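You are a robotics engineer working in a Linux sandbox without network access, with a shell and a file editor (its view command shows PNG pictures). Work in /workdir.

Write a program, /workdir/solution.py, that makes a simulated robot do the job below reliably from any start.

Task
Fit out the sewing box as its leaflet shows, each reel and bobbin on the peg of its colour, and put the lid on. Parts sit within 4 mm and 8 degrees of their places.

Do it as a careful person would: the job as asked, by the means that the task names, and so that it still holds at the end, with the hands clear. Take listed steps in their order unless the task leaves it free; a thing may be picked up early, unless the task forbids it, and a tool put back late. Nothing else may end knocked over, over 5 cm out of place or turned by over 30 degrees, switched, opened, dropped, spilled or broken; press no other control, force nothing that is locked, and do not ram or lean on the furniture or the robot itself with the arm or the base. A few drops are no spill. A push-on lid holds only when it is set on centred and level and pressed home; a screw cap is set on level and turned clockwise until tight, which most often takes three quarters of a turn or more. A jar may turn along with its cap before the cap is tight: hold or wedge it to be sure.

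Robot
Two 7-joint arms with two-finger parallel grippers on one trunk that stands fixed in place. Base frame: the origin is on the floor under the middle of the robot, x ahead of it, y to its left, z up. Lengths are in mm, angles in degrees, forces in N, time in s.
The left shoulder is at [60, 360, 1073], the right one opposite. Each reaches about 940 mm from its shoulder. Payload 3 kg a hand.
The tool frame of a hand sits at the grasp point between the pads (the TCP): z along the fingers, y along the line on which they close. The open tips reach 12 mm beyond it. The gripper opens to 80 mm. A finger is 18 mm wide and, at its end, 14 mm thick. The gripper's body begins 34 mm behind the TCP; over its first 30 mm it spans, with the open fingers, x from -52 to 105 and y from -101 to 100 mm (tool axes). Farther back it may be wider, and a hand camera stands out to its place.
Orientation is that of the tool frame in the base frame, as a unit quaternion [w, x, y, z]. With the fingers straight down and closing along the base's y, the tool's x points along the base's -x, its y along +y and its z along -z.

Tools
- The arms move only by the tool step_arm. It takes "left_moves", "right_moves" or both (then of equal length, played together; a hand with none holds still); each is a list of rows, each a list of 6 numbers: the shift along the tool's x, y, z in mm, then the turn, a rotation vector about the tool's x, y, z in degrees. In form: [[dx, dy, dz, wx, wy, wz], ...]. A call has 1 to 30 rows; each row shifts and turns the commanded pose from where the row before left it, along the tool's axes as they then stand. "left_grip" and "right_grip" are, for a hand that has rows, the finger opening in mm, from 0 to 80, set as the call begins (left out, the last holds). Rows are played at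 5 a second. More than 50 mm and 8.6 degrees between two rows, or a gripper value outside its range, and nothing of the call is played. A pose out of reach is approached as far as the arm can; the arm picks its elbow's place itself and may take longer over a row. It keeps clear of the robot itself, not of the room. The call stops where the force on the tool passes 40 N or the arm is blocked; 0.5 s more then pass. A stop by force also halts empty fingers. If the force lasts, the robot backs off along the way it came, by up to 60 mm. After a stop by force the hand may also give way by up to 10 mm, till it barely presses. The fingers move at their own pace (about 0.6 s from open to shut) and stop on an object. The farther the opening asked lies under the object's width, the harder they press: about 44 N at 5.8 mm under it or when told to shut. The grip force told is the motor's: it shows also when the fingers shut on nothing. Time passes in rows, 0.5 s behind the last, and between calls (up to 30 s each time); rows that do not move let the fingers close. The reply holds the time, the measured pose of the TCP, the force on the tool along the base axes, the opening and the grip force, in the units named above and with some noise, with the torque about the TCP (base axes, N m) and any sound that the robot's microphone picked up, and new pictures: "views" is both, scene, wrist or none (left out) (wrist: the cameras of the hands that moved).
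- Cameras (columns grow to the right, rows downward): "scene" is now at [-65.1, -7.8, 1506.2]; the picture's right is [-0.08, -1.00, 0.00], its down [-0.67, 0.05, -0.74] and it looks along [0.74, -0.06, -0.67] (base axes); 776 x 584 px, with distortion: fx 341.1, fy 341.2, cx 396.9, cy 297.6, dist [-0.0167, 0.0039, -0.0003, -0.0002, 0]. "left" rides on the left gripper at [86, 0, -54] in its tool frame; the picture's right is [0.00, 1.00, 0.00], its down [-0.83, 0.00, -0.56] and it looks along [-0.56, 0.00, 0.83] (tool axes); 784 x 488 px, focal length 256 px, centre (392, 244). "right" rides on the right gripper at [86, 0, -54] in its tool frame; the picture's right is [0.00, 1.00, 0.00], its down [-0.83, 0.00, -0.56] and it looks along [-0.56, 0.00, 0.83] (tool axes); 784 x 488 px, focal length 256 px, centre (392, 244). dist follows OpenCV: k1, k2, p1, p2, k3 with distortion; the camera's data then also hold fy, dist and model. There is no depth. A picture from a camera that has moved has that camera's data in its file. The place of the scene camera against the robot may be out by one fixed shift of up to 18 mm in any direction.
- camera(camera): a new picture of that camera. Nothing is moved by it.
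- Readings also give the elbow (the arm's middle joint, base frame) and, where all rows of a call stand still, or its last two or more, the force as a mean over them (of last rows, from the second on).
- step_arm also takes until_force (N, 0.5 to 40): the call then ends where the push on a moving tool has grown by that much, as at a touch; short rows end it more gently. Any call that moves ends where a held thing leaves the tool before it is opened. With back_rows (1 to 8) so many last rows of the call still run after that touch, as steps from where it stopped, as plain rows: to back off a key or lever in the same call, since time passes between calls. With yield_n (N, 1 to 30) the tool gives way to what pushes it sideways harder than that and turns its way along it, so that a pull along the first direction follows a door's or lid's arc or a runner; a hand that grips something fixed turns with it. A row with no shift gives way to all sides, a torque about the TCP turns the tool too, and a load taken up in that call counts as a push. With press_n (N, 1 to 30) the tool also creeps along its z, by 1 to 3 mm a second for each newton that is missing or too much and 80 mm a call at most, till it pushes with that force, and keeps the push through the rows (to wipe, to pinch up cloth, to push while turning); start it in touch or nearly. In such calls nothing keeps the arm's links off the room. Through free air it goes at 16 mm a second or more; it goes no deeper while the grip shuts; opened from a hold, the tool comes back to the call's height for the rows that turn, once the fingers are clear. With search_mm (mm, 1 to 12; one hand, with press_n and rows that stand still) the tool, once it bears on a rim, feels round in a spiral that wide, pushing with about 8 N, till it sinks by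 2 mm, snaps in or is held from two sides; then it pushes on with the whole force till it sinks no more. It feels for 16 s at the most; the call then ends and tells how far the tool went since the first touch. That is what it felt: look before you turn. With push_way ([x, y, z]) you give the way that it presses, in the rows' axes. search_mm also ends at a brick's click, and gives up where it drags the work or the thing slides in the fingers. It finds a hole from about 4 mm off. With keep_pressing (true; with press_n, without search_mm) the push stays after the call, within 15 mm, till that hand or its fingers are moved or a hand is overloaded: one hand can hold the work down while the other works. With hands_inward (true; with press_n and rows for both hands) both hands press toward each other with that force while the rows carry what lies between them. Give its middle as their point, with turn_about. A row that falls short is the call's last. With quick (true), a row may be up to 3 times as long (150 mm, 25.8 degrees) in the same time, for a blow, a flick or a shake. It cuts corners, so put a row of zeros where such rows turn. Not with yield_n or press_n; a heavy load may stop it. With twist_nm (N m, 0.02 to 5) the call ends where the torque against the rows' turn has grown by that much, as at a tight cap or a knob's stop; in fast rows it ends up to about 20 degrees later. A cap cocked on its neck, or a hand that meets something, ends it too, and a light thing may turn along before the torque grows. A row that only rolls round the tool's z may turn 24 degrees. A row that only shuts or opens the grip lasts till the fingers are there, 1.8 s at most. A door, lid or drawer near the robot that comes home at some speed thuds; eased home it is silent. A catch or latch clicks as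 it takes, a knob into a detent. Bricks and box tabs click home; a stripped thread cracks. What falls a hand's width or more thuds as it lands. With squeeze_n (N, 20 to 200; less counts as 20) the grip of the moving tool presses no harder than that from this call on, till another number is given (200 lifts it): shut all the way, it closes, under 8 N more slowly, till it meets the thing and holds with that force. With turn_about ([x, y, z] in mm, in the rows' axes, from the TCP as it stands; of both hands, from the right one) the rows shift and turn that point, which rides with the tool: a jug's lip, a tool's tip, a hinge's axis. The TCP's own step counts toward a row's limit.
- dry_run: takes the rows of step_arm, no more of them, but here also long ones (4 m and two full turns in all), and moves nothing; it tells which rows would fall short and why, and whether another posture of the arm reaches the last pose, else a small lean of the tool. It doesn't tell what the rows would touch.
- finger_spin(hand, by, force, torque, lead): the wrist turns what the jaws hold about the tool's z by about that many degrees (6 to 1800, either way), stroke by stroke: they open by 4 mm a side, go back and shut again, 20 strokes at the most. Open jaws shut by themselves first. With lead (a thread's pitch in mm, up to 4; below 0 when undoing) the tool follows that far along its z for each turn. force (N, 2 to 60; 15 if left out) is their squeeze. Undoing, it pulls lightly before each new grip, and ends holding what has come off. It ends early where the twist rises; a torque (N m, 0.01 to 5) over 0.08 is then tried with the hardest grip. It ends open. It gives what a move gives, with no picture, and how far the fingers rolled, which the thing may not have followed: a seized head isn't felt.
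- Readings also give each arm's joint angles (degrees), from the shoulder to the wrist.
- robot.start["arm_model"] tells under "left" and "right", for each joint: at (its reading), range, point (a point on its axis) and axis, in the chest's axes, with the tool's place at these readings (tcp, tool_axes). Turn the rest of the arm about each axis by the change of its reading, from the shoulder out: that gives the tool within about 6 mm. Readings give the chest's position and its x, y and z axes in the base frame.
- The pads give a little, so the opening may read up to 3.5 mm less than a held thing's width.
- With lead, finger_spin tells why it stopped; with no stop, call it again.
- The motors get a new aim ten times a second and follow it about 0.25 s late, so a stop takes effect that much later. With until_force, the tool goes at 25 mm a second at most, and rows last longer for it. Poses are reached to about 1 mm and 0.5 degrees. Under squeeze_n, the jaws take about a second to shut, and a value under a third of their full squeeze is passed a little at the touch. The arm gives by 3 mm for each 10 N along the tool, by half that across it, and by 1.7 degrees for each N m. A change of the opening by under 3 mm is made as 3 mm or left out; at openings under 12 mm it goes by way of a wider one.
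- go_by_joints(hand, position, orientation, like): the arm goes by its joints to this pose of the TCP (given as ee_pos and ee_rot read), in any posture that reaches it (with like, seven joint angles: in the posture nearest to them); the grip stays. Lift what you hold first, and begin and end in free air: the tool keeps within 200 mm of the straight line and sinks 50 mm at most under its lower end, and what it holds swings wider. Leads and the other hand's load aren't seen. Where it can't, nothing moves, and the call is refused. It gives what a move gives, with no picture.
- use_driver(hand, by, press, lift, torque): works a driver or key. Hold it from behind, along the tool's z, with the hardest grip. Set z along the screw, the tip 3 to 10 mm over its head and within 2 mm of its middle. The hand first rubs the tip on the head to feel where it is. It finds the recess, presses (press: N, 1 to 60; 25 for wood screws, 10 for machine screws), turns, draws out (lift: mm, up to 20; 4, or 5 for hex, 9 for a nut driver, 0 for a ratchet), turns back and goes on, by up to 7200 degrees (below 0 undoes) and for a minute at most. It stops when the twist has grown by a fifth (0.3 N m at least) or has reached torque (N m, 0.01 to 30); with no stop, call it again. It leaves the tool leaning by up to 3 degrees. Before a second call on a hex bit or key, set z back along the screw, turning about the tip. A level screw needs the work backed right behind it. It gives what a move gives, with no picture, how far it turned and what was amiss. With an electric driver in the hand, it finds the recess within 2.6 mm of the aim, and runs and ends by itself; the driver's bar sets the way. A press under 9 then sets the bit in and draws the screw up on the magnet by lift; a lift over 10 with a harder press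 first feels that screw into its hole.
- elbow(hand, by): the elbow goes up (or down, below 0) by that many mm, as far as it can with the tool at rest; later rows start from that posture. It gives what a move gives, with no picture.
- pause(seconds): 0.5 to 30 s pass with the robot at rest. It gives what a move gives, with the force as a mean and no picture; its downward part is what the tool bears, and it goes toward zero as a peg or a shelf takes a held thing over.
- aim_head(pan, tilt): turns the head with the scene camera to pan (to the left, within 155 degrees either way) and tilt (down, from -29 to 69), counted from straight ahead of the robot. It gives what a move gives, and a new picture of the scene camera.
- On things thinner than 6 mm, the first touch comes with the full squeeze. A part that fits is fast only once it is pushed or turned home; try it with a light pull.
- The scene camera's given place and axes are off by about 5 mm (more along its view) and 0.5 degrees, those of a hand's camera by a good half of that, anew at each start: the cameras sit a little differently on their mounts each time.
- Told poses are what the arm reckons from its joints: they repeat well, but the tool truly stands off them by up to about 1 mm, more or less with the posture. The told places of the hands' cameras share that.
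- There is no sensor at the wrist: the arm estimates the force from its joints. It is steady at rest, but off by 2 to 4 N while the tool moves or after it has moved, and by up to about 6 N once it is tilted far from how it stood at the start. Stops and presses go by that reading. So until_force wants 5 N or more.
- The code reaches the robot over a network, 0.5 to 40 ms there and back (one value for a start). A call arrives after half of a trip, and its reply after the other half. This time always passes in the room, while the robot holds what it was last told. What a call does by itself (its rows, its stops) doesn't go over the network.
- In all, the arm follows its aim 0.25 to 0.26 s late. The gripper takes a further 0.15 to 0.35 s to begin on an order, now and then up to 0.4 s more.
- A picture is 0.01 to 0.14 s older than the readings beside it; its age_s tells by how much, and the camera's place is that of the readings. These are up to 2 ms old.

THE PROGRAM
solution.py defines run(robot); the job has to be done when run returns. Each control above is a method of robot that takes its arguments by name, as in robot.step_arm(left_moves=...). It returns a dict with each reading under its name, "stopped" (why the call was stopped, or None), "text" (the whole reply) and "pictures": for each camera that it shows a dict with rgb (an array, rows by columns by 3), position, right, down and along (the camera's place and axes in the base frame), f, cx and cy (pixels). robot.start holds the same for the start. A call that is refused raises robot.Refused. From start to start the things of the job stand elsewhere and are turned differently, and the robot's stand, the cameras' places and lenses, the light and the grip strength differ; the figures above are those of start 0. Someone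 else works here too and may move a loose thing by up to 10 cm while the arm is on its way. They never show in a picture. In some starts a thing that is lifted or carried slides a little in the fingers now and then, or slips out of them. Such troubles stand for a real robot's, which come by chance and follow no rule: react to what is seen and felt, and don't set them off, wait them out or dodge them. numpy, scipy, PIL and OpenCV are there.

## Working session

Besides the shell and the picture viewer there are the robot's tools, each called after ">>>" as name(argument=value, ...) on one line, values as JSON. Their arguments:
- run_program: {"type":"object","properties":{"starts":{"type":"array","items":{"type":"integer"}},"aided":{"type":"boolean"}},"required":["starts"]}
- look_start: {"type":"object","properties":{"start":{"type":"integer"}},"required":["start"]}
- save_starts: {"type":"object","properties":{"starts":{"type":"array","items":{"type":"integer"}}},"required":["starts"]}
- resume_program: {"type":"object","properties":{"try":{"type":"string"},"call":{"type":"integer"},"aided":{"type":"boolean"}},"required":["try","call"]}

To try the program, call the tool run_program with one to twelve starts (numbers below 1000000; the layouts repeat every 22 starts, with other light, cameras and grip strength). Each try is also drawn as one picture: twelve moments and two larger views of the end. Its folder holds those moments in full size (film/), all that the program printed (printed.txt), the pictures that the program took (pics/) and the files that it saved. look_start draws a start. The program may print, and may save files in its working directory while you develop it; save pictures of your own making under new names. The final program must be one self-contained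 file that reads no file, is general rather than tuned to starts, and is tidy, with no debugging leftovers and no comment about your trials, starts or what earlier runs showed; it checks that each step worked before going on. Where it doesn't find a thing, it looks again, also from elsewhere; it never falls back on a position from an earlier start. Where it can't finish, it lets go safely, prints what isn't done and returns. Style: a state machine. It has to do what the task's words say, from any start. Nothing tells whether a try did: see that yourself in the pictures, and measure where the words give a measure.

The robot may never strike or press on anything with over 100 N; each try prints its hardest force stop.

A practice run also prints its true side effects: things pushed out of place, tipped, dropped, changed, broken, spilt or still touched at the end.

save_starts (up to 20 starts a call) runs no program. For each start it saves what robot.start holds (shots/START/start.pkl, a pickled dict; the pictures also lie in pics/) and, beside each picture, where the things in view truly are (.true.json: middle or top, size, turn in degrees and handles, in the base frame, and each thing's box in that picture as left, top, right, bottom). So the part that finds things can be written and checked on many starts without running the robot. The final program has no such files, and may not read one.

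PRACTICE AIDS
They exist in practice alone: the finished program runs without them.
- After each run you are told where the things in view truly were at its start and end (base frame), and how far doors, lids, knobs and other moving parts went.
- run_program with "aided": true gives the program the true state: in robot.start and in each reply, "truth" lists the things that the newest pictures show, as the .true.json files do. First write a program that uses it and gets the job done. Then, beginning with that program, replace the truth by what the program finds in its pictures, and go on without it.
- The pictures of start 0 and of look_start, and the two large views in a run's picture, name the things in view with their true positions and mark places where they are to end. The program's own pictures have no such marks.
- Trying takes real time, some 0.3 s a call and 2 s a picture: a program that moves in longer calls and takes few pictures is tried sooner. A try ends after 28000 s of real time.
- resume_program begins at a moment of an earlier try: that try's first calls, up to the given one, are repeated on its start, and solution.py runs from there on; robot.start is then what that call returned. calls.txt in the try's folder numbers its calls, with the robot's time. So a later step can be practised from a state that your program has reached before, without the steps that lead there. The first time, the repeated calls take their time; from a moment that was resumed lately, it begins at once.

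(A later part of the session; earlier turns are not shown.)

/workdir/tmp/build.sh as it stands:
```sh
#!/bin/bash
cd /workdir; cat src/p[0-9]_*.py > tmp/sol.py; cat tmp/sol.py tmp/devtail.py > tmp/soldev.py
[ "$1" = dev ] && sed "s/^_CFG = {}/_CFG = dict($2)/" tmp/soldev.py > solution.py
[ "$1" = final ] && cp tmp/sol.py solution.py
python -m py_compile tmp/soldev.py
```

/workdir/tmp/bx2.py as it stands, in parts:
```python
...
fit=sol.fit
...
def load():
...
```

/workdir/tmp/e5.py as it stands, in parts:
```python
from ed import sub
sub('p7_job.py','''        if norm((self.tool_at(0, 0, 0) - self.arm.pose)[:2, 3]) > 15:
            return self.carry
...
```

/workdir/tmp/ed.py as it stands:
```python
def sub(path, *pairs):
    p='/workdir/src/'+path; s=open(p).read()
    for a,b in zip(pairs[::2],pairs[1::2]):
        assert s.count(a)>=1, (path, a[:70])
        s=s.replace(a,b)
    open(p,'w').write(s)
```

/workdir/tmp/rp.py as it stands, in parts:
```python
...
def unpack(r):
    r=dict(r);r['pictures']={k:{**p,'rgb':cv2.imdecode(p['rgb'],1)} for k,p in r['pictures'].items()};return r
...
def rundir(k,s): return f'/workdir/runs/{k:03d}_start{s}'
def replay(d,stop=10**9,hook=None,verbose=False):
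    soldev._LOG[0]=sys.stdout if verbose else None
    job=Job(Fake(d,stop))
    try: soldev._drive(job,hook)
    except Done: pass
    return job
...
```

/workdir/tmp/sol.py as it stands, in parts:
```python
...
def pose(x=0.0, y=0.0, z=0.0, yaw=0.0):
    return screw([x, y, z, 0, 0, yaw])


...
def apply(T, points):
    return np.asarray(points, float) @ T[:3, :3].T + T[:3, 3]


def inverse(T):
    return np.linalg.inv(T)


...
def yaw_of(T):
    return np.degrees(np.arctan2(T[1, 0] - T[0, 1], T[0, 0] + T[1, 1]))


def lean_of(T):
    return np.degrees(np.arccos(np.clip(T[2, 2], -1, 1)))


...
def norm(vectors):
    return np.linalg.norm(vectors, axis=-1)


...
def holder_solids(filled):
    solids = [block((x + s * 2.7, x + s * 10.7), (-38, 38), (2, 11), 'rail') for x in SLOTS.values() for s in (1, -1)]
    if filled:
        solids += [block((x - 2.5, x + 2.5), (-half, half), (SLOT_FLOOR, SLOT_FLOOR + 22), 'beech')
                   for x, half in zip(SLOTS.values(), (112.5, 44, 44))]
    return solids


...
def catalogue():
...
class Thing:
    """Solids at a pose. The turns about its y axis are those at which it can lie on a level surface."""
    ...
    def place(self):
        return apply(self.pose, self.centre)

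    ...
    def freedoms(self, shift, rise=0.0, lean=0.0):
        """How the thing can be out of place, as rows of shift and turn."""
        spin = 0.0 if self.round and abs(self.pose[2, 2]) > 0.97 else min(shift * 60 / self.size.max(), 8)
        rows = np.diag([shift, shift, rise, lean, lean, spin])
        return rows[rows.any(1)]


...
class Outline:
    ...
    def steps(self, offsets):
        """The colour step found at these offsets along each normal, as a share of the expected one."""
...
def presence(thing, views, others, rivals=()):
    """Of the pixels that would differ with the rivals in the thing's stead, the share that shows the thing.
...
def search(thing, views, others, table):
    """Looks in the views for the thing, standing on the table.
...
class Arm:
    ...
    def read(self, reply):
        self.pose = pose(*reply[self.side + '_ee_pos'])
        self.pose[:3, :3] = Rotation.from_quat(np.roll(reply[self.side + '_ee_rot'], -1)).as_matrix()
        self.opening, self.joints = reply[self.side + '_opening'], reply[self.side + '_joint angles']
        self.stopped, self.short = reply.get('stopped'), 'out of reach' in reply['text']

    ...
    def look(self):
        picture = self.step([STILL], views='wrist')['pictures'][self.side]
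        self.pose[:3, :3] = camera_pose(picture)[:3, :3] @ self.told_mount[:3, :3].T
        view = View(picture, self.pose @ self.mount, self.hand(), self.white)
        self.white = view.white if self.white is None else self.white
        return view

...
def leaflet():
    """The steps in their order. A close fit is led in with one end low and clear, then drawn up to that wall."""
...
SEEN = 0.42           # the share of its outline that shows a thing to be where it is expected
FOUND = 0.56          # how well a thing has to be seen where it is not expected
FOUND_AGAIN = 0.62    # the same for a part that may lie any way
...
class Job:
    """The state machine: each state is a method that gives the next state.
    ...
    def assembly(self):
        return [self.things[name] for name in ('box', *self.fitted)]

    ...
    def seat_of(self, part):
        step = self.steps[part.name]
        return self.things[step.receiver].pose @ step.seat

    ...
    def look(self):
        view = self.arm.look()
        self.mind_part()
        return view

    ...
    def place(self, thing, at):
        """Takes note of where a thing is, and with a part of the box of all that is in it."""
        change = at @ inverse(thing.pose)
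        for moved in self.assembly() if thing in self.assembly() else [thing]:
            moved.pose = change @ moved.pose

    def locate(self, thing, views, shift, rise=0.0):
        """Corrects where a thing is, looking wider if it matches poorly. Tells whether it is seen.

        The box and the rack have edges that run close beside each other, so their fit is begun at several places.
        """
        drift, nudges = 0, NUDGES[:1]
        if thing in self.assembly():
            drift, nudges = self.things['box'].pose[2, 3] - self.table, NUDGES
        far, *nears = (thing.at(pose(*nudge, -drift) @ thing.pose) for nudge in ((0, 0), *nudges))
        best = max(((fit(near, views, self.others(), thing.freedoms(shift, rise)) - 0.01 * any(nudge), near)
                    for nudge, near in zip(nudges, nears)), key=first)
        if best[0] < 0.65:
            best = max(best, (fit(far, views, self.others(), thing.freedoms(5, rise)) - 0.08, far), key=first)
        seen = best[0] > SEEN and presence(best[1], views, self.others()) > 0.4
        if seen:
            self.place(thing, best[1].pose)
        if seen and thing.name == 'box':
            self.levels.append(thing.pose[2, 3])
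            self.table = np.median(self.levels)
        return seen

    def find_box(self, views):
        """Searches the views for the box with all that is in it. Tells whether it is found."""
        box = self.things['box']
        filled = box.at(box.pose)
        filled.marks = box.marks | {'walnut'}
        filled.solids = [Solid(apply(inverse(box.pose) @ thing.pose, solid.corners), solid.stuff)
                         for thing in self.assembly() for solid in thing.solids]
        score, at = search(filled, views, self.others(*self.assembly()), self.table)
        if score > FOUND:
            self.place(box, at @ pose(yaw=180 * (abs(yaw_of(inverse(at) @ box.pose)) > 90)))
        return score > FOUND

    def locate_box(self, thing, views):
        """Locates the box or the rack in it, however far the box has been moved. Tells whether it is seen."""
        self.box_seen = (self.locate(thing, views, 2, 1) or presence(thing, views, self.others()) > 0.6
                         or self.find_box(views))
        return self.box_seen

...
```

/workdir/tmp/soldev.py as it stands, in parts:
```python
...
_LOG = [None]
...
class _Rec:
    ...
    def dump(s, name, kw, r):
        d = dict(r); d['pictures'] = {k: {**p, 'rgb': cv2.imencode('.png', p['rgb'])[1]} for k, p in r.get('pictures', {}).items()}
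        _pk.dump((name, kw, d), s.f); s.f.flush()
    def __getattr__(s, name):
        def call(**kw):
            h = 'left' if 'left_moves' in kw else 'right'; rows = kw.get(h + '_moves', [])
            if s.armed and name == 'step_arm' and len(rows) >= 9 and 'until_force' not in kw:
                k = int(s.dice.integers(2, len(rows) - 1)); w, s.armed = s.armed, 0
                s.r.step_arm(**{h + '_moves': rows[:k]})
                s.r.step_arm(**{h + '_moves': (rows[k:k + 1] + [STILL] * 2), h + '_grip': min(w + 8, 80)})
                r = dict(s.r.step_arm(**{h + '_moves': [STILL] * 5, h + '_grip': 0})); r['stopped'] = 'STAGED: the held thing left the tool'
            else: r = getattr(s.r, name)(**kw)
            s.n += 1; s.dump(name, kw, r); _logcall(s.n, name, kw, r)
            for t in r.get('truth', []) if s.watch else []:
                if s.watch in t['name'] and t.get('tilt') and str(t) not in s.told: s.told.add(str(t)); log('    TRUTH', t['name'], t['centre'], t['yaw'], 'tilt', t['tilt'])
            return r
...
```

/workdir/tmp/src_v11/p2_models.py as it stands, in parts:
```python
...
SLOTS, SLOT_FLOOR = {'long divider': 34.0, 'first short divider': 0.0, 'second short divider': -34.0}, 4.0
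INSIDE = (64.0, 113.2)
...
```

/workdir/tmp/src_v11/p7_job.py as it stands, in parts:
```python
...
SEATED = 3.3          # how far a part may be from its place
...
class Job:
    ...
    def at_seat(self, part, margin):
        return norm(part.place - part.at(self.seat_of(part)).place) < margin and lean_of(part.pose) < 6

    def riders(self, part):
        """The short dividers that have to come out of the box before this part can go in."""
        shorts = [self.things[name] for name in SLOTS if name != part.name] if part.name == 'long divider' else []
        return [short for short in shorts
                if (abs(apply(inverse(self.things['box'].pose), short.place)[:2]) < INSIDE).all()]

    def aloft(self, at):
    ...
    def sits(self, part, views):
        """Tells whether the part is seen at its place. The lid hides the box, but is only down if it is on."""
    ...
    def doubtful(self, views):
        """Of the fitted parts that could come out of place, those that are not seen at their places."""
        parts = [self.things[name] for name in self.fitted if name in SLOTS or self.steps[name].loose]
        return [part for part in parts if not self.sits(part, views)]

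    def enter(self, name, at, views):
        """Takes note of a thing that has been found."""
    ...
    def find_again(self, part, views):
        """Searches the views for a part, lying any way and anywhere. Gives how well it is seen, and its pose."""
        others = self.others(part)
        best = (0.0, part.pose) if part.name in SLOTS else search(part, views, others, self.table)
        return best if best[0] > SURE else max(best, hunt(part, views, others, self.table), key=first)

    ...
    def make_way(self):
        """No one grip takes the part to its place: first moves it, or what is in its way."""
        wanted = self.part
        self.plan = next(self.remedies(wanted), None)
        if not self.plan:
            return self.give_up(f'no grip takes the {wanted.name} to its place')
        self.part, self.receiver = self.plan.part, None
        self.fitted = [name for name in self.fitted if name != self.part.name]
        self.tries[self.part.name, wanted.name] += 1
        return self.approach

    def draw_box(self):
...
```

```bash
cd /workdir; cat tmp/bx1.py; cat tmp/bx2.py; grep -n "def look" -A22 src/p5_arm.py; sed -n 2238,2300p runs/045_start52/log.txt | cut -c1-200
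```

```text
from rp import *
import copy,os
orig=Job.locate
for d in sys.argv[1:]:
    cases=[];state=[None]
    def loc(self,thing,views,shift,rise=0.0):
        keep=thing.name in('box','rack') and thing in self.assembly() and state[0] in('align','check') and (len(self.fitted)<5 or self.part.name.startswith(('green','needle','thimble','pinc','lid')))
        if keep:
            c=dict(state=state[0],part=self.part.name,name=thing.name,ks=[v.k for v in views],shift=shift,rise=rise,table=self.table,fitted=list(self.fitted),
              poses={n:t.pose.copy() for n,t in self.things.items()},views=[(v.k,v.camera,v.hand.pose,v.white,self.arm.opening) for v in views],side=self.arm.side)
        r=orig(self,thing,views,shift,rise)
        if keep: c['after']=thing.pose.copy();cases.append(c)
        return r
    Job.locate=loc
    t0=time.time();V.clear()
    job=replay('/workdir/runs/'+d,stop=int(os.environ.get('STOP',9999)),hook=lambda j,s:(state.__setitem__(0,s),V.clear()))
    pickle.dump(cases,open(f'bx_{d}.pkl','wb'));print(d,len(cases),len(job.fitted),'%.0fs'%(time.time()-t0),flush=True)
from rp import *
import sol
fit=sol.fit
M={n:Thing(n,s) for n,s in catalogue().items()};M['holder'].solids=holder_solids(False)
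ST=leaflet()
def load():
    for f in sorted(glob.glob('bx_*.pkl')):
        d=f[3:-4];C=calls('/workdir/runs/'+d);cs=pickle.load(open(f,'rb'))
        for i,c in enumerate(cs):
            c['d']=d;c['things']={n:M[n].at(p) for n,p in c['poses'].items() if n in M}
            def views(c=c,C=C):
                out=[]
                for k,cam,hand,white,op in c['views']:
                    v=View(unpack(C[k][2])['pictures'][c['side']],cam,Thing('hand',hand_solids(round(op)),hand),white);v.k=k;out.append(v)
                return out
            c['get']=views;c['next']=cs[i+1] if i+1<len(cs) else None
            yield c
if __name__=='__main__':
    rng=np.random.default_rng(0)
    for c in load():
        if c['state']!='align' or len(c['ks'])!=1 or c['name']!='box' or c['part'] in('pincushion',): continue
        vs=c['get']();box=c['things']['box'];others=list(c['things'].values())
        spot=ST[c['part']].seat[:3,3];res=[];t0=time.time()
        for i in range(6):
            d=rng.normal(0,1,3)*(.7,.7,.3);p=c['after']@pose(d[0],d[1],0,d[2]);p[2,3]=c['table']
            b=box.at(p);s=fit(b,vs,others,b.freedoms(2,1));res.append((s,*apply(b.pose,spot),yaw_of(b.pose)))
        res=np.array(res);ref=res[res[:,0].argmax()];dev=res-ref;bad=norm(dev[:,1:3])>.6
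        print(c['d'],c['ks'],c['part'][:11],'%.2f'%ref[0],'z %.1f'%(ref[3]-spot[2]-c['table']),'run',(apply(c['after'],spot)-ref[1:4]).round(1),'bad',bad.sum(),dev[bad][:1].round(2) if bad.any() else '',flush=True)
161:    def look(self):
162-        picture = self.step([STILL], views='wrist')['pictures'][self.side]
163-        self.pose[:3, :3] = camera_pose(picture)[:3, :3] @ self.told_mount[:3, :3].T
164-        view = View(picture, self.pose @ self.mount, self.hand(), self.white)
165-        self.white = view.white if self.white is None else self.white
166-        return view
167-
168-    def calibrate(self, views):
169-        """Finds how the camera sits on the hand from the open fingers in its views, and corrects these."""
170-        hand = Thing('hand', hand_solids(80), pose(z=5000))
171-        copies = [copy.copy(view) for view in views]
172-        for view in copies:
173-            view.camera, view.hand = hand.pose @ self.mount, hand
174-        if fit(hand, copies, [], np.diag([3, 3, 3, 0.2, 0.2, 0.2]), 1.5, copies[0].camera[:3, 3]) > 0.3:
175-            self.mount = inverse(hand.pose) @ copies[0].camera
176-        for view in views:
177-            view.camera = view.hand.pose @ self.mount
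STATE choose thimble
STATE approach pincushion
    plan right cost 4.8 fall 15.9 pick [120. -10.] 690 place [169.26 -10.  ] 695 hold [ 0.  0. 28.] open 63 lean 0>0>0 roll 0.00 0.00 to box
  #944 r 25 {'right_grip': 63.0} t2181 [845.5, -333.7, 848.1] F [-0.3, -1.1, 0.0] o 62.7  
  #945 r 1 {'views': 'wrist'} t2182 [845.4, -333.8, 848.2] F [-0.3, -1.1, 0.0] o 62.7  
    fit pincushion [945] sup 0.83 at [ 844.38 -334.82  740.61] d [-0.49 -0.57  0.  ] [ 0.  0. -0.]
  #946 r 4 {'until_force': 10} t2185 [844.9, -334.5, 792.3] F [1.7, -0.2, -0.5] o 62.7  
  #947 r 1 {'views': 'wrist'} t2186 [844.9, -334.5, 792.3] F [1.7, -0.2, -0.6] o 62.7  
    fit pincushion [945, 947] sup 0.74 at [ 844.51 -335.03  741.23] d [ 0.13 -0.21  0.62] [ 0.  0. -0.]
  #948 r 2  t2187 [844.1, -334.6, 789.4] F [0.3, -2.0, 0.7] o 62.7  
STATE descend pincushion
  #949 r 8 {'until_force': 8} t2190 [844.8, -335.0, 769.2] F [1.5, -0.4, 1.3] o 62.7  
STATE grasp pincushion
  #950 r 6 {'squeeze_n': 20, 'right_grip': 0.0} t2192 [844.7, -334.7, 768.7] F [0.8, -0.3, 0.4] o 45.0  
  #951 r 1 {'views': 'wrist'} t2193 [844.7, -334.7, 768.8] F [0.8, -0.3, 0.4] o 44.8  
    fit pincushion [951] sup 0.53 at [ 844.7  -334.45  741.23] d [-0.09  0.41 -0.  ] [ 0.  0. -0.]
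    fit pincushion [951] sup 0.67 at [ 844.56 -334.36  741.76] d [-0.14  0.1   0.54] [-0.15 -0.03  0.  ]
STATE carry pincushion
  #952 r 5  t2195 [845.0, -334.7, 783.8] F [0.2, -1.7, -1.6] o 44.8  
  #953 r 2  t2196 [844.7, -334.9, 789.2] F [1.6, -2.2, -1.5] o 44.6  
  #954 r 26  t2202 [829.7, -277.3, 810.8] F [0.9, -2.3, -1.0] o 0.0 STOP STAGED: the held thing left the tool 
STATE back_off pincushion
  #955 r 8  t2205 [829.4, -277.7, 870.3] F [1.2, -0.9, -1.1] o 0.0  
STATE search_again pincushion
  #956 r 21 {'right_grip': 80.0} t2210 [730.3, -348.4, 899.9] F [1.0, -0.9, -0.9] o 80.0  
  #957 r 1 {'views': 'wrist'} t2211 [730.4, -348.3, 899.9] F [1.0, -0.9, -0.9] o 80.0  
  #958 r 8 {'right_grip': 80.0} t2213 [790.0, -277.1, 899.9] F [1.3, -1.9, -1.3] o 80.0  
  #959 r 1 {'views': 'wrist'} t2214 [790.0, -277.2, 900.0] F [1.2, -1.9, -1.3] o 80.0  
  #960 r 8 {'right_grip': 80.0} t2217 [730.6, -207.4, 900.4] F [0.1, -2.7, -0.3] o 80.0  
  #961 r 1 {'views': 'wrist'} t2218 [730.5, -206.6, 900.3] F [-0.2, -2.7, -0.3] o 80.0  
    fit button tin [959, 961, 957] sup 0.90 at [ 886.59 -194.89  740.61] d [ 0.21 -0.08  0.  ] [0. 0. 0.]
    fit tape measure [959, 961, 957] sup 0.87 at [ 783.8  -223.95  740.61] d [ 0.14 -0.19  0.  ] [0. 0. 0.]
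    fit box [957] sup 0.08 at [763.13 -12.25 740.24] d [-0.47 -0.01 -0.12] [ 0.    0.   -0.03]
    fit box [957] sup 0.04 at [764.25 -12.31 740.2 ] d [-0.35 -0.07 -0.17] [ 0.    0.   -0.02]
    fit box [957] sup 0.12 at [761.73 -12.29 740.08] d [-0.87 -0.05 -0.28] [ 0.    0.   -0.02]
    fit box [957] sup 0.09 at [762.89 -11.23 740.21] d [-0.71  0.02 -0.15] [ 0.    0.   -0.01]
    fit box [957] sup 0.08 at [763.04 -13.29 740.16] d [-0.56 -0.05 -0.2 ] [ 0.    0.   -0.01]
    fit box [957] sup 0.30 at [754.12 -16.58 739.99] d [-9.48 -4.33 -0.38] [0.   0.   1.09]
    fit pincushion [957] sup 0.04 at [738.09  65.09 748.19] d [-0.01 -0.01 -0.02] [ 0. -0. -0.]
    search pincushion () (array([ 831.8, -284.4,  740.4]), 0, 0) 0.92 0s
STATE choose pincushion
STATE approach pincushion
    plan right cost 4.8 fall 15.9 pick [60. 10.] 676 place [69.26 10.  ] 693 hold [ 0.  0. 28.] open 63 lean 0>0>0 roll 0.00 0.00 to box
  #962 r 20 {'right_grip': 63.0} t2224 [832.0, -285.0, 848.0] F [0.7, -0.6, -0.7] o 63.0  
  #963 r 1 {'views': 'wrist'} t2224 [832.0, -284.9, 848.3] F [0.7, -0.6, -0.6] o 63.0  
    fit pincushion [963] sup 0.85 at [ 831.71 -284.67  740.36] d [-0.07 -0.27  0.  ] [ 0.  0. -0.]
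  #964 r 4 {'until_force': 10} t2228 [831.6, -284.5, 791.6] F [1.0, -1.5, 0.0] o 63.0  
  #965 r 1 {'views': 'wrist'} t2229 [831.6, -284.5, 791.8] F [1.0, -1.5, 0.0] o 63.0  
    fit pincushion [963, 965] sup 0.85 at [ 831.04 -285.08  741.61] d [-0.67 -0.41  1.25] [ 0.  0. -0.]
  #966 r 2  t2230 [831.2, -285.4, 789.9] F [0.4, -1.3, 0.0] o 63.0  
STATE descend pincushion
  #967 r 8 {'until_force': 8} t2232 [830.6, -285.1, 769.6] F [0.4, -2.3, 0.9] o 63.0  
STATE grasp pincushion
  #968 r 6 {'squeeze_n': 20, 'right_grip': 0.0} t2235 [830.7, -285.0, 769.5] F [-0.4, -3.1, -0.3] o 44.2  
  #969 r 1 {'views': 'wrist'} t2236 [830.7, -285.0, 769.5] F [-0.5, -3.0, -0.3] o 44.2  
    fit pincushion [969] sup 0.59 at [ 830.74 -284.63  741.61] d [-0.01  0.29  0.  ] [ 0.  0. -0.]
    fit pincushion [969] sup 0.69 at [ 830.84 -284.99  742.03] d [ 0.09 -0.36  0.42] [-0.63  0.29  0.  ]
STATE carry pincushion
  #970 r 5  t2238 [831.0, -284.9, 784.5] F [0.4, -1.4, -1.6] o 44.2  
  #971 r 3  t2240 [830.7, -285.1, 812.0] F [1.0, -1.8, 0.0] o 44.2  
  #972 r 22  t2245 [737.2, 64.4, 845.5] F [0.7, -0.7, -1.1] o 44.2  
  #973 r 2 {'until_force': 12} t2246 [737.2, 64.6, 843.5] F [0.4, 0.0, -0.9] o 44.2  
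STATE align pincushion
```

```bash
cd /workdir/tmp; export OMP_NUM_THREADS=1 OPENBLAS_NUM_THREADS=1
cat > bx5.py <<'EOF'
from rp import *
import sol
ST=leaflet()
job=replay(rundir(45,52),stop=40)
f=job.arms[0].robot;C=f.C
def view(k):
    side='left' if 'left_moves' in C[k][1] else 'right';arm=job.arms[side=='right']
    f.n=k-1;f.stop=10**9
    arm.read(unpack(C[k-1][2])) if hasattr(arm,'read') else None
    return arm.look()
fitted=[n for n in ST if n not in('thimble','pincushion','tape measure','button tin','lid')]
fitted=[n for n in fitted if list(ST).index(n)<list(ST).index('thimble')]
print(fitted)
D={}
for ks in ([769,767,765],[790,800,796,786],[957],[975],[982],[996],[1024,1026,1028,1030,1032],[1047]):
    D[tuple(ks)]=[view(k) for k in ks]
pickle.dump((D,fitted,{n:t.pose for n,t in job.things.items()}),open('bx5.dat','wb'))
tr=[t for t in C[1032][2].get('truth',[])]
for t in tr: print(t['name'],t.get('centre'),t.get('yaw'))
EOF
sed -n 1,75p ../src/p5_arm.py | grep -n "def \|opening" ; time python3 bx5.py
```

```text
11:def tool_pose(point, yaw, tilt):
16:def angles_of(tools):
23:def raised(T, height):
27:def camera_pose(picture):
41:    def __init__(self, robot, side):
51:    def read(self, reply):
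54:        self.opening, self.joints = reply[self.side + '_opening'], reply[self.side + '_joint angles']
57:    def stretch(self, tools):
64:    def bearing(self, points):
68:    def twist(self, tools):
72:    def strain(self, tools):
['long divider', 'first short divider', 'second short divider', 'rack', 'red reel', 'yellow reel', 'green reel', 'blue reel', 'red bobbin', 'yellow bobbin', 'green bobbin', 'blue bobbin', 'needle case']
long divider [769.0, -48.0, 759.0] -90.0
short divider [736.0, -86.0, 759.0] 0.0
short divider [736.0, -9.0, 759.0] 0.0
peg rack [801.0, -48.0, 781.0] -90.0
cotton reel [801.0, 16.0, 780.0] 25.0
plastic bobbin [801.0, 16.0, 804.0] 44.0
cotton reel [801.0, -16.0, 780.0] 62.0
plastic bobbin [801.0, -16.0, 804.0] 104.0
cotton reel [801.0, -80.0, 780.0] 68.0
plastic bobbin [801.0, -80.0, 804.0] 114.0
cotton reel [802.0, -112.0, 780.0] 156.0
plastic bobbin [802.0, -112.0, 804.0] 167.0
brass thimble [780.0, -144.0, 771.0] -179.0
needle case [801.0, -145.0, 780.0] 128.0
felt pincushion [831.0, -284.0, 758.0] -81.0
round tape measure [784.0, -224.0, 750.0] -87.0
real	0m26.049s
user	0m24.963s
sys	0m0.890s
```

```bash
cd /workdir/tmp; export OMP_NUM_THREADS=1 OPENBLAS_NUM_THREADS=1
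cat > e_a.py <<'EOF'
from ed import sub
sub('p7_job.py',
'''        """Corrects where a thing is, looking wider if it matches poorly. Tells whether it is seen.
''','''        """Corrects where a thing is, looking wider if it matches poorly. Gives how well it is seen, 0 if not at all.
''',
'''        if best[0] < 0.65:
''','''        if best[0] < CLEAR:
''',
'''            self.table = np.median(self.levels)
        return seen
''','''            self.table = np.median(self.levels)
        return best[0] * seen
''',
'''        """Searches the views for the box with all that is in it. Tells whether it is found."""
        box = self.things['box']
''','''        """Searches the views for the box with all that is in it. Tells whether it is found in a new place."""
        box, others = self.things['box'], self.others(*self.assembly())
''',
'''        score, at = search(filled, views, self.others(*self.assembly()), self.table)
        if score > FOUND:
            self.place(box, at @ pose(yaw=180 * (abs(yaw_of(inverse(at) @ box.pose)) > 90)))
        return score > FOUND
''','''        score, at = search(filled, views, others, self.table)
        at = at @ pose(yaw=180 * (abs(yaw_of(inverse(at) @ box.pose)) > 90))
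        moved = score > FOUND and presence(filled.at(at), views, others, [filled]) > 0.6
        if moved:
            self.place(box, at)
        return moved
''',
'''        self.box_seen = (self.locate(thing, views, 2, 1) or presence(thing, views, self.others()) > 0.6
                         or self.find_box(views))
''','''        support = self.locate(thing, views, 2, 1)
        self.box_seen = (support < CLEAR and self.find_box(views) or support > 0
                         or presence(thing, views, self.others()) > 0.6)
''',
'''FOUND = 0.56 ''','''CLEAR = 0.65          # the share that leaves no doubt of it
FOUND = 0.56 ''')
EOF
python3 e_a.py; ./build.sh
cat > bx6.py <<'EOF'
from rp import *
import sol
D,fitted,P=pickle.load(open('bx5.dat','rb'))
M={n:Thing(n,s) for n,s in catalogue().items()};M['holder'].solids=holder_solids(False)
job=Job.__new__(Job);job.steps=leaflet();job.tries=collections.Counter()
soldev._LOG[0]=None
for ks,vs in D.items():
  for b in ((763.6,-12.2),(755,-23)):
    job.things={n:M[n].at(p) for n,p in P.items() if n in('box','lid','holder','button tin','tape measure')}
    job.things['box'].pose=pose(*b,740.3,yaw_of(P['box']));job.fitted=[];job.table=740.3;job.levels=[740.3]*9
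    for n in fitted:
        job.things[n]=M[n].at(np.eye(4));job.things[n].pose=job.seat_of(job.things[n]);job.fitted.append(n)
    t0=time.time();r=job.locate_box(job.things['box'],vs)
    print(ks,b,r,job.things['box'].pose[:3,3].round(1),'%.1f'%yaw_of(job.things['box'].pose),'%.2f'%job.locate(job.things['box'],vs,2,1),'%.0fs'%(time.time()-t0),flush=True)
EOF
time python3 bx6.py
```

```text
(769, 767, 765) (763.6, -12.2) True [755.1 -47.3 740.3] 0.5 0.71 8s
(769, 767, 765) (755, -23) True [755.1 -47.3 740.3] 0.5 0.71 8s
(790, 800, 796, 786) (763.6, -12.2) True [755.5 -46.9 740.3] 0.6 0.72 8s
(790, 800, 796, 786) (755, -23) True [755.5 -46.9 740.3] 0.6 0.72 8s
(957,) (763.6, -12.2) True [754.7 -47.4 740.3] 0.4 0.79 4s
(957,) (755, -23) True [754.7 -47.4 740.3] 0.4 0.79 4s
(975,) (763.6, -12.2) True [763.6 -12.2 740.3] 0.2 0.00 6s
(975,) (755, -23) True [755.1 -21.8 740.5] 0.4 0.44 6s
(982,) (763.6, -12.2) True [754.6 -47.6 740.3] -0.1 0.74 6s
(982,) (755, -23) True [754.6 -47.6 740.3] -0.1 0.74 6s
(996,) (763.6, -12.2) True [754.8 -47.8 740.3] -0.0 0.73 5s
(996,) (755, -23) True [754.8 -47.8 740.3] -0.1 0.73 5s
(1024, 1026, 1028, 1030, 1032) (763.6, -12.2) True [755.9 -48.1 740.3] 0.2 0.70 11s
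(1024, 1026, 1028, 1030, 1032) (755, -23) True [755.9 -48.1 740.3] 0.2 0.69 11s
(1047,) (763.6, -12.2) True [755.7 -47.7 740.3] 0.4 0.84 6s
(1047,) (755, -23) True [755.7 -47.7 740.3] 0.4 0.84 6s
real	1m51.417s
user	1m49.898s
sys	0m0.683s
```

```bash
cd /workdir/tmp; export OMP_NUM_THREADS=1 OPENBLAS_NUM_THREADS=1
cat > bx7.py <<'EOF'
from bx2 import *
job=Job.__new__(Job);job.steps=ST;job.tries=collections.Counter();n=0;tot=0
soldev._LOG[0]=None
for c in load():
    if c['state']!='align' or len(c['ks'])!=1: continue
    vs=c['get']()
    job.things={n:t.at(t.pose) for n,t in c['things'].items()};job.fitted=c['fitted'];job.table=c['table'];job.levels=[c['table']]*9
    th=job.things[c['name']];job.place(th,c['after']);t=th.at(th.pose);s=fit(t,vs,job.others(),t.freedoms(1,1));tot+=1
    if s>=0.66: continue
    p=job.things['box'].pose.copy();t0=time.time();r=job.find_box(vs)
    print(c['d'][-7:],c['part'][:8],'%.2f'%s,r,(job.things['box'].pose-p)[:3,3].round(1) if r else '','%.0fs'%(time.time()-t0),flush=True)
print(tot)
EOF
time python3 bx7.py; grep -n -A14 "STATE review" ../runs/045_start37/log.txt | grep "STATE review\|fit box" | cut -c1-150
```

```text
start76 second s 0.65 False  3s
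start77 rack 0.66 True [-0.3  0.5 -0.3] 2s
start81 first sh 0.63 False  2s
start81 lid 0.58 False  5s
start84 long div 0.65 True [-0.   0.   0.2] 3s
start84 lid 0.41 False  5s
start86 long div 0.63 True [-0.3  0.7  1. ] 2s
start86 long div 0.63 True [-0.3  0.6  0.9] 2s
start86 long div 0.63 True [-0.  0.  0.] 2s
start86 long div 0.66 False  2s
start86 long div 0.64 False  2s
start88 lid 0.46 False  3s
start89 lid 0.64 False  3s
106
353:STATE review rack
364-    fit box [136, 138, 140, 142, 144] sup 0.81 at [ 797.99 -109.99  740.61] d [-0.31 -0.08  0.08] [ 0.    0.   -0.06]
365-    fit box [136, 138, 140, 142, 144] sup 0.81 at [ 797.98 -109.98  740.61] d [-1.32 -0.08  0.08] [ 0.    0.   -0.05]
366-    fit box [136, 138, 140, 142, 144] sup 0.81 at [ 797.99 -109.99  740.61] d [ 0.68 -0.08  0.08] [ 0.    0.   -0.06]
367-    fit box [136, 138, 140, 142, 144] sup 0.80 at [ 798.   -109.98  740.61] d [-0.31 -1.07  0.08] [ 0.    0.   -0.06]
503:STATE review red reel
514-    fit box [194, 196, 198, 200, 202] sup 0.82 at [ 765.26 -109.24  740.74] d [-1.43 -1.43  0.21] [0.   0.   0.14]
515-    fit box [194, 196, 198, 200, 202] sup 0.82 at [ 765.26 -109.24  740.74] d [-2.42 -1.43  0.21] [0.   0.   0.14]
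516-    fit box [194, 196, 198, 200, 202] sup 0.82 at [ 765.27 -109.24  740.74] d [-0.41 -1.43  0.21] [0.   0.   0.14]
517-    fit box [194, 196, 198, 200, 202] sup 0.82 at [ 765.27 -109.24  740.74] d [-1.42 -2.43  0.21] [0.   0.   0.14]
861:STATE review yellow reel
873-    fit box [321, 323, 325, 327, 329] sup 0.70 at [ 765.15 -109.3   740.62] d [-0.88  0.03  0.08] [ 0.    0.   -0.07]
874-    fit box [321, 323, 325, 327, 329] sup 0.70 at [ 765.15 -109.31  740.61] d [-1.88  0.03  0.06] [ 0.    0.   -0.07]
875-    fit box [321, 323, 325, 327, 329] sup 0.70 at [ 765.15 -109.31  740.62] d [0.12 0.03 0.07] [ 0.    0.   -0.07]
1764:STATE review green reel
1776-    fit box [728, 730, 732, 734, 736] sup 0.84 at [ 765.56 -109.22  740.66] d [ 0.36 -1.38  0.1 ] [0.   0.   0.14]
1777-    fit box [728, 730, 732, 734, 736] sup 0.83 at [ 765.55 -109.22  740.66] d [-0.65 -1.38  0.11] [0.   0.   0.14]
1778-    fit box [728, 730, 732, 734, 736] sup 0.83 at [ 765.56 -109.22  740.66] d [ 1.36 -1.38  0.11] [0.   0.   0.14]
real	0m47.740s
user	0m45.914s
sys	0m1.457s
```

```bash
cd /workdir/tmp; export OMP_NUM_THREADS=1 OPENBLAS_NUM_THREADS=1
cat > e_b.py <<'EOF'
from ed import sub
sub('p7_job.py',
'''        moved = score > FOUND and presence(filled.at(at), views, others, [filled]) > 0.6
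''','''        moved = (score > FOUND and norm((at - box.pose)[:3, 3]) > 3
                 and presence(filled.at(at), views, others, [filled]) > 0.6)
''',
'''        """Of the fitted parts that could come out of place, those that are not seen at their places."""
        parts = [self.things[name] for name in self.fitted if name in SLOTS or self.steps[name].loose]
        return [part for part in parts if not self.sits(part, views)]
''','''        """Of the fitted parts that could come out of place, those that are not seen at their places."""
        covered = ['rack', *(name.replace('bobbin', 'reel') for name in self.fitted if 'bobbin' in name)]
        parts = [self.things[name] for name in self.fitted if name not in covered]
        return [part for part in parts if not self.sits(part, views)]
''',
'''        self.tries[self.part.name, wanted.name] += 1
''','''        self.tries[self.part.name, wanted.name] += 1
        self.shaken = self.over_box(self.part)
''',
'''    def riders(self, part):
        """The short dividers that have to come out of the box before this part can go in."""
        shorts = [self.things[name] for name in SLOTS if name != part.name] if part.name == 'long divider' else []
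        return [short for short in shorts
                if (abs(apply(inverse(self.things['box'].pose), short.place)[:2]) < INSIDE).all()]
''','''    def over_box(self, part):
        return (abs(apply(inverse(self.things['box'].pose), part.place)[:2]) < INSIDE).all()

    def riders(self, part):
        """The short dividers that have to come out of the box before this part can go in."""
        shorts = [self.things[name] for name in SLOTS if name != part.name] if part.name == 'long divider' else []
        return [short for short in shorts if self.over_box(short)]
''')
EOF
python3 e_b.py; ./build.sh
grep -n "def leaflet" -A32 ../src/p2_models.py
cat > bx8.py <<'EOF'
from rp import *
ST=leaflet();out=[]
for s,sets in ((37,[([321,323,325,327,329],'yellow reel'),([728,730,732,734,736],'green reel')]),):
    job=replay(rundir(45,s),stop=40)
    f=job.arms[0].robot;C=f.C
    def view(k):
        side='left' if 'left_moves' in C[k][1] else 'right';arm=job.arms[side=='right']
        f.n=k-1;f.stop=10**9;arm.read(unpack(C[k-1][2]));return arm.look()
    for ks,nx in sets:
        out.append(([view(k) for k in ks],{n:t.pose for n,t in job.things.items()}))
        print(ks,[(t['name'][-6:],t['centre'],t.get('tilt')) for t in C[ks[2]][2]['truth'] if t['centre'][2]>762 and abs(t['centre'][1]+110)<125 and t['centre'][0]>700])
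pickle.dump(out,open('bx8.dat','wb'))
EOF
python3 bx8.py; grep -n "STATE accept\|FAILED\|STATE review" ../runs/045_start37/log.txt
```

```text
[321, 323, 325, 327, 329] [('g rack', [809.0, -110.0, 805.0], 12), ('n reel', [817.0, -47.0, 806.0], 12), ('n reel', [760.0, -122.0, 769.0], 38)]
[728, 730, 732, 734, 736] [('g rack', [809.0, -109.0, 781.0], 0), ('n reel', [810.0, -45.0, 780.0], 0), ('n reel', [760.0, -122.0, 769.0], 38), ('n reel', [808.0, -141.0, 780.0], 0)]
121:STATE accept long divider
196:STATE accept first short divider
262:STATE accept second short divider
351:STATE accept rack
353:STATE review rack
501:STATE accept red reel
503:STATE review red reel
861:STATE review yellow reel
1431:FAILED yellow reel the yellow reel would not go in
1762:STATE accept green reel
1764:STATE review green reel
```

```bash
cd /workdir/tmp; export OMP_NUM_THREADS=1 OPENBLAS_NUM_THREADS=1
python3 - <<'EOF'
from ed import sub
sub('p7_job.py','self.shaken = self.over_box(self.part)','self.shaken |= self.over_box(self.part)')
EOF
./build.sh
cat > bx9.py <<'EOF'
from rp import *
D,fitted,P=pickle.load(open('bx5.dat','rb'))
E=pickle.load(open('bx8.dat','rb'))
M={n:Thing(n,s) for n,s in catalogue().items()};M['holder'].solids=holder_solids(False)
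job=Job.__new__(Job);job.steps=leaflet();job.tries=collections.Counter()
cases=[(D[1024,1026,1028,1030,1032],P,(755,-47),fitted),(D[790,800,796,786],P,(755,-47),fitted),(E[0][0],E[0][1],(765.2,-109.3),fitted[:5]),(E[1][0],E[1][1],(765.2,-109.3),fitted[:5]+['green reel'])]
for vs,P,b,fitted in cases:
    soldev._LOG[0]=None
    job.things={n:M[n].at(p) for n,p in P.items() if n in('box','lid','holder','button tin','tape measure')}
    job.things['box'].pose=pose(*b,740.3,yaw_of(P['box']));job.fitted=[];job.table=740.3;job.levels=[740.3]*9
    for n in fitted:
        job.things[n]=M[n].at(np.eye(4));job.things[n].pose=job.seat_of(job.things[n]);job.fitted.append(n)
    t0=time.time();r=job.locate_box(job.things['box'],vs)
    d=job.doubtful(vs);print(r,[p.name for p in d],'%.0fs'%(time.time()-t0),flush=True)
    for p in d:
        s,at=job.find_again(p,vs);print('   ',p.name,'%.2f'%s,p.at(at).place.round(0),round(lean_of(at)),job.at_seat(p.at(at),SEATED+1))
EOF
time python3 bx9.py
```

```text
True [] 14s
True [] 8s
True ['red reel'] 9s
    red reel 0.82 [818. -47. 806.] 11 False
True [] 10s
real	0m45.873s
user	0m45.370s
sys	0m0.467s
```

```bash
cd /workdir/tmp; export OMP_NUM_THREADS=1 OPENBLAS_NUM_THREADS=1; cp -r ../src src_v12; ./build.sh final; cp ../solution.py final_v2.py; python3 -m py_compile ../solution.py && wc ../solution.py; awk 'length>120' ../solution.py | wc -l; grep -n "development\|_CFG\|open(\|pickle\|truth" ../solution.py; python3 -m pyflakes ../solution.py 2>&1 | head; head -22 ../solution.py
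```

```text
  2056  12745 105900 ../solution.py
0
python3.13: No module named pyflakes
"""Fits out the sewing box as its leaflet shows and puts the lid on.

Every thing is modelled as a few coloured convex solids. The hand cameras find the things by
colour and fit the outlines of these solids to the pictures; the same solids tell which grips
keep the hand clear. A state machine takes the parts in the leaflet's order.
Lengths are in mm, angles in degrees, poses are 4 x 4 matrices in the base frame.
"""
import collections
import contextlib
import copy
import dataclasses
import functools
import itertools

import cv2
import numpy as np
from scipy import ndimage
from scipy.spatial import ConvexHull
from scipy.spatial.transform import Rotation


# ---------------------------------------------------------------- poses and solids
```

>>> run_program(starts=[100,101,102,103])

```text
start 100: the program ran to its end; ended at 954 s after 484 calls; force stops 0; side effects: none; picture: runs/046_start100/film.png
truly, at the start (base frame, mm): long divider middle [658.0, 279.0, 755.0], turned -118.0 degrees; short divider middle [597.0, 311.0, 755.0], turned -118.0 degrees; short divider middle [628.0, 295.0, 755.0], turned -118.0 degrees; peg rack middle [673.0, 50.0, 773.0], turned -85.0 degrees; cotton reel middle [684.0, -285.0, 758.0], turned 60.0 degrees; plastic bobbin middle [619.0, -232.0, 746.0], turned 68.0 degrees; cotton reel middle [630.0, -116.0, 758.0], turned 82.0 degrees; plastic bobbin middle [677.0, -366.0, 746.0], turned 95.0 degrees; cotton reel middle [736.0, -326.0, 758.0], turned 62.0 degrees; plastic bobbin middle [665.0, -188.0, 746.0], turned 91.0 degrees; cotton reel middle [710.0, -204.0, 758.0], turned 60.0 degrees; plastic bobbin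 middle [620.0, -180.0, 746.0], turned 120.0 degrees; brass thimble middle [818.0, -328.0, 751.0], turned 101.0 degrees; needle case middle [767.0, -378.0, 768.0], turned 65.0 degrees; felt pincushion middle [881.0, -339.0, 758.0], turned -114.0 degrees; round tape measure middle [794.0, -201.0, 750.0], turned -117.0 degrees
truly, at the end (base frame, mm): long divider middle [778.0, -13.0, 759.0], turned -90.0 degrees; short divider middle [745.0, -51.0, 759.0], turned 1.0 degrees; short divider middle [745.0, 25.0, 759.0], turned 1.0 degrees; peg rack middle [810.0, -12.0, 781.0], turned -90.0 degrees; cotton reel middle [810.0, 52.0, 780.0], turned 61.0 degrees; plastic bobbin middle [809.0, 52.0, 804.0], turned 92.0 degrees; cotton reel middle [810.0, 20.0, 780.0], turned 93.0 degrees; plastic bobbin middle [810.0, 20.0, 804.0], turned -144.0 degrees; cotton reel middle [811.0, -44.0, 780.0], turned 102.0 degrees; plastic bobbin middle [810.0, -44.0, 804.0], turned 111.0 degrees; cotton reel middle [811.0, -75.0, 780.0], turned 70.0 degrees; plastic bobbin middle [811.0, -76.0, 804.0], turned 131.0 degrees; brass thimble middle [810.0, 84.0, 787.0], turned 130.0 degrees; needle case middle [811.0, -108.0, 780.0], turned 95.0 degrees; felt pincushion middle [736.0, 65.0, 766.0], turned -122.0 degrees; round tape measure middle [738.0, -13.0, 758.0], turned -91.0 degrees

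start 101: the program ran to its end; ended at 986 s after 493 calls; force stops 0; side effects: none; picture: runs/046_start101/film.png
truly, at the start (base frame, mm): long divider middle [656.0, 287.0, 755.0], turned -53.0 degrees; short divider middle [602.0, 246.0, 755.0], turned -53.0 degrees; short divider middle [629.0, 266.0, 755.0], turned -53.0 degrees; peg rack middle [680.0, -34.0, 773.0], turned -88.0 degrees; cotton reel middle [719.0, -286.0, 758.0], turned 68.0 degrees; plastic bobbin middle [690.0, -215.0, 746.0], turned 60.0 degrees; cotton reel middle [620.0, -56.0, 758.0], turned 58.0 degrees; plastic bobbin middle [583.0, -263.0, 746.0], turned 91.0 degrees; cotton reel middle [815.0, -397.0, 758.0], turned 66.0 degrees; plastic bobbin middle [595.0, -118.0, 746.0], turned 105.0 degrees; cotton reel middle [585.0, -191.0, 758.0], turned 99.0 degrees; plastic bobbin middle [751.0, -380.0, 746.0], turned 73.0 degrees; brass thimble middle [810.0, -291.0, 751.0], turned 124.0 degrees; needle case middle [724.0, -331.0, 768.0], turned 98.0 degrees; felt pincushion middle [880.0, -307.0, 758.0], turned -120.0 degrees; round tape measure middle [761.0, -202.0, 750.0], turned -70.0 degrees
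truly, at the end (base frame, mm): long divider middle [779.0, -11.0, 759.0], turned -90.0 degrees; short divider middle [747.0, -49.0, 759.0], turned 0.0 degrees; short divider middle [746.0, 28.0, 759.0], turned 0.0 degrees; peg rack middle [811.0, -11.0, 781.0], turned -90.0 degrees; cotton reel middle [812.0, 53.0, 780.0], turned 157.0 degrees; plastic bobbin middle [811.0, 52.0, 804.0], turned 111.0 degrees; cotton reel middle [812.0, 21.0, 780.0], turned 68.0 degrees; plastic bobbin middle [811.0, 21.0, 804.0], turned 112.0 degrees; cotton reel middle [812.0, -43.0, 780.0], turned 96.0 degrees; plastic bobbin middle [812.0, -44.0, 804.0], turned 95.0 degrees; cotton reel middle [811.0, -75.0, 780.0], turned 107.0 degrees; plastic bobbin middle [812.0, -76.0, 804.0], turned 72.0 degrees; brass thimble middle [811.0, 85.0, 787.0], turned 144.0 degrees; needle case middle [812.0, -108.0, 780.0], turned 118.0 degrees; felt pincushion middle [740.0, 66.0, 766.0], turned -139.0 degrees; round tape measure middle [740.0, -10.0, 758.0], turned -89.0 degrees

start 102: the program ran to its end; ended at 1143 s after 564 calls; force stops 0; side effects: none; picture: runs/046_start102/film.png
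truly, at the start (base frame, mm): long divider middle [657.0, 299.0, 755.0], turned -83.0 degrees; short divider middle [589.0, 290.0, 755.0], turned -83.0 degrees; short divider middle [623.0, 295.0, 755.0], turned -83.0 degrees; peg rack middle [670.0, -40.0, 773.0], turned -85.0 degrees; cotton reel middle [688.0, -285.0, 758.0], turned 100.0 degrees; plastic bobbin middle [606.0, -242.0, 746.0], turned 100.0 degrees; cotton reel middle [695.0, -181.0, 758.0], turned 93.0 degrees; plastic bobbin middle [764.0, -434.0, 746.0], turned 60.0 degrees; cotton reel middle [686.0, -343.0, 758.0], turned 51.0 degrees; plastic bobbin middle [603.0, -172.0, 746.0], turned 99.0 degrees; cotton reel middle [704.0, -241.0, 758.0], turned 89.0 degrees; plastic bobbin middle [762.0, -278.0, 746.0], turned 98.0 degrees; brass thimble middle [782.0, -334.0, 751.0], turned 60.0 degrees; needle case middle [820.0, -393.0, 768.0], turned 106.0 degrees; felt pincushion middle [865.0, -317.0, 758.0], turned -79.0 degrees; round tape measure middle [792.0, -204.0, 750.0], turned -109.0 degrees
truly, at the end (base frame, mm): long divider middle [778.0, -7.0, 759.0], turned -91.0 degrees; short divider middle [744.0, -45.0, 759.0], turned 0.0 degrees; short divider middle [745.0, 31.0, 759.0], turned -1.0 degrees; peg rack middle [809.0, -8.0, 781.0], turned -91.0 degrees; cotton reel middle [811.0, 56.0, 780.0], turned 21.0 degrees; plastic bobbin middle [810.0, 56.0, 804.0], turned 109.0 degrees; cotton reel middle [810.0, 24.0, 780.0], turned 73.0 degrees; plastic bobbin middle [810.0, 24.0, 804.0], turned 159.0 degrees; cotton reel middle [810.0, -40.0, 780.0], turned 60.0 degrees; plastic bobbin middle [809.0, -40.0, 804.0], turned 107.0 degrees; cotton reel middle [809.0, -71.0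, 780.0], turned 98.0 degrees; plastic bobbin middle [809.0, -72.0, 804.0], turned 116.0 degrees; brass thimble middle [810.0, 89.0, 787.0], turned 78.0 degrees; needle case middle [808.0, -105.0, 780.0], turned 145.0 degrees; felt pincushion middle [739.0, 70.0, 766.0], turned -20.0 degrees; round tape measure middle [739.0, -7.0, 758.0], turned -92.0 degrees

start 103: the program ran to its end; ended at 1591 s after 725 calls; force stops 0; side effects: none; picture: runs/046_start103/film.png
truly, at the start (base frame, mm): long divider middle [656.0, 188.0, 755.0], turned -82.0 degrees; short divider middle [588.0, 179.0, 755.0], turned -82.0 degrees; short divider middle [622.0, 184.0, 755.0], turned -82.0 degrees; peg rack middle [647.0, -136.0, 773.0], turned -62.0 degrees; cotton reel middle [591.0, -292.0, 758.0], turned 78.0 degrees; plastic bobbin middle [693.0, -422.0, 746.0], turned 109.0 degrees; cotton reel middle [700.0, -286.0, 758.0], turned 99.0 degrees; plastic bobbin middle [632.0, -458.0, 746.0], turned 95.0 degrees; cotton reel middle [690.0, -469.0, 758.0], turned 79.0 degrees; plastic bobbin middle [645.0, -342.0, 746.0], turned 123.0 degrees; cotton reel middle [690.0, -372.0, 758.0], turned 90.0 degrees; plastic bobbin middle [747.0, -410.0, 746.0], turned 87.0 degrees; brass thimble middle [854.0, -342.0, 751.0], turned 83.0 degrees; needle case middle [785.0, -419.0, 768.0], turned 74.0 degrees; felt pincushion middle [864.0, -401.0, 758.0], turned -75.0 degrees; round tape measure middle [778.0, -294.0, 750.0], turned -62.0 degrees
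truly, at the end (base frame, mm): long divider middle [778.0, -109.0, 759.0], turned -90.0 degrees; short divider middle [746.0, -148.0, 759.0], turned 1.0 degrees; short divider middle [746.0, -71.0, 759.0], turned 0.0 degrees; peg rack middle [810.0, -110.0, 781.0], turned -90.0 degrees; cotton reel middle [810.0, -46.0, 780.0], turned 79.0 degrees; plastic bobbin middle [810.0, -46.0, 804.0], turned 105.0 degrees; cotton reel middle [810.0, -77.0, 780.0], turned 118.0 degrees; plastic bobbin middle [810.0, -78.0, 804.0], turned 125.0 degrees; cotton reel middle [810.0, -141.0, 780.0], turned 97.0 degrees; plastic bobbin middle [810.0, -142.0, 804.0], turned 133.0 degrees; cotton reel middle [810.0, -173.0, 780.0], turned 120.0 degrees; plastic bobbin middle [810.0, -174.0, 804.0], turned 133.0 degrees; brass thimble middle [810.0, -14.0, 787.0], turned 83.0 degrees; needle case middle [810.0, -206.0, 780.0], turned 104.0 degrees; felt pincushion middle [738.0, -33.0, 766.0], turned -135.0 degrees; round tape measure middle [738.0, -109.0, 758.0], turned -88.0 degrees
```

```bash
cd /workdir/tmp; export OMP_NUM_THREADS=1 OPENBLAS_NUM_THREADS=1; cat fin.py; python3 fin.py 46
```

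```text
# end state of unaided runs from their own pictures: fin.py RUN  -> a.png
import sys,glob,json,pickle,os
from sol import *
M=pickle.load(open('mount.pkl','rb'));rows=[]
for d in sorted(glob.glob(f'/workdir/runs/{sys.argv[1]}_*'),key=lambda d:int(d.split('start')[1])):
    files=sorted((f for f in glob.glob(d+'/pics/*.png') if 'scene' not in f),key=lambda f:int(os.path.basename(f).split('_')[0]))[2:]
    arms={}
    def load(f,white=None):
        p=json.load(open(f[:-3]+'json'));p['rgb']=cv2.imread(f)[...,::-1];c=camera_pose(p)
        return View(p,c,Thing('hand',hand_solids(80),c@inverse(M)),white)
    for side in ('left','right'):
        a=Arm.__new__(Arm);a.mount=M;vs=[load(f) for f in files if side in f][:4] if 0 else [load(f) for f in [g for g in files if side in g][:4]]
        a.calibrate(vs);a.white=vs[0].white;arms[side]=a
    def view(f):
        a=arms['left' if 'left' in f else 'right'];v=load(f,a.white);v.camera=v.hand.pose@a.mount;return v
    models={n:Thing(n,s) for n,s in catalogue().items()};steps=leaflet()
    last=view(files[-1]);p=last.hand.pose[:3,3];best=(0,None)
    for dx,dy in itertools.product((-6,0,6),(-6,0,6)):
        lid=models['lid'].at(pose(p[0]+dx,p[1]+dy,770.8));s=fit(lid,[last],[],lid.freedoms(3,2,1));best=max(best,(s,lid),key=first)
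    s,lid=best;out=f'{d[-12:]} printed[{open(d+"/printed.txt").read().strip()}] lid {s:.2f} {np.round(lid.pose[:3,3],1)} lean {lean_of(lid.pose):.1f} yaw {yaw_of(lid.pose):.1f}'
    def crop(v,pt,half=(130,130)):
        px=v.project(np.array(pt,float));im=np.clip(v.image*235,0,255).astype(np.uint8)
        return cv2.resize(cv2.getRectSubPix(im,(520,330),tuple(map(float,np.clip(px,(260,165),(524,323))))),(440,280),interpolation=cv2.INTER_AREA)
    ims=[]
    B=pose(*lid.pose[:2,3],740,yaw_of(lid.pose));tin=B@steps['button tin'].seat
    for f in files[::-1][1:40]:
        v=view(f);h=v.hand.pose[:3,3]
        if norm((h-tin[:3,3])[:2])<25 and h[2]>830:
            box=models['box'].at(B);T={'box':box}
            def fill():
                for n,st in steps.items():
                    if n!='lid': T[n]=models[n].at(T[st.receiver].pose@st.seat)
            fill();sb=fit(box,[v],list(T.values()),box.freedoms(3,1));fill();t=T['button tin'];t0=t.place
            st=fit(t,[v],list(T.values()),t.freedoms(2,1.5,2));out+=f' | box {sb:.2f} {np.round(box.pose[:3,3],1)} tin {st:.2f} off {np.round(t.place-t0,1)} lean {lean_of(t.pose):.1f}'
            ims.append(crop(v,B[:3,3]+(0,-30,30)));break
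    else: ims.append(np.zeros((280,440,3),np.uint8))
    ims.append(crop(last,lid.place))
    film=cv2.imread(sorted(glob.glob(d+'/film/*'))[-1])[...,::-1];sc=json.load(open(d+'/pics/000_scene.json'))
    q=apply(inverse(camera_pose(sc)),lid.place);px=q[:2]/q[2]*sc['f']+(sc['cx'],sc['cy']);k=film.shape[1]/cv2.imread(d+'/pics/000_scene.png').shape[1]
    ims.append(cv2.resize(cv2.getRectSubPix(np.ascontiguousarray(film),(int(176*k),int(112*k)),tuple(map(float,px*k))),(440,280),interpolation=cv2.INTER_CUBIC))
    row=np.ascontiguousarray(np.hstack(ims));cv2.putText(row,d.split('_')[1],(5,20),0,.7,(255,0,255),2);rows.append(row);print(out,flush=True)
cv2.imwrite('a.png',np.vstack(rows)[...,::-1])
Traceback (most recent call last):
  File "/workdir/tmp/fin.py", line 42, in <module>
    cv2.imwrite('a.png',np.vstack(rows)[...,::-1])
                        ~~~~~~~~~^^^^^^
    return _nx.concatenate(arrs, 0, dtype=dtype, casting=casting)
           ~~~~~~~~~~~~~~~^^^^^^^^^^^^^^^^^^^^^^^^^^^^^^^^^^^^^^^
ValueError: need at least one array to concatenate
```

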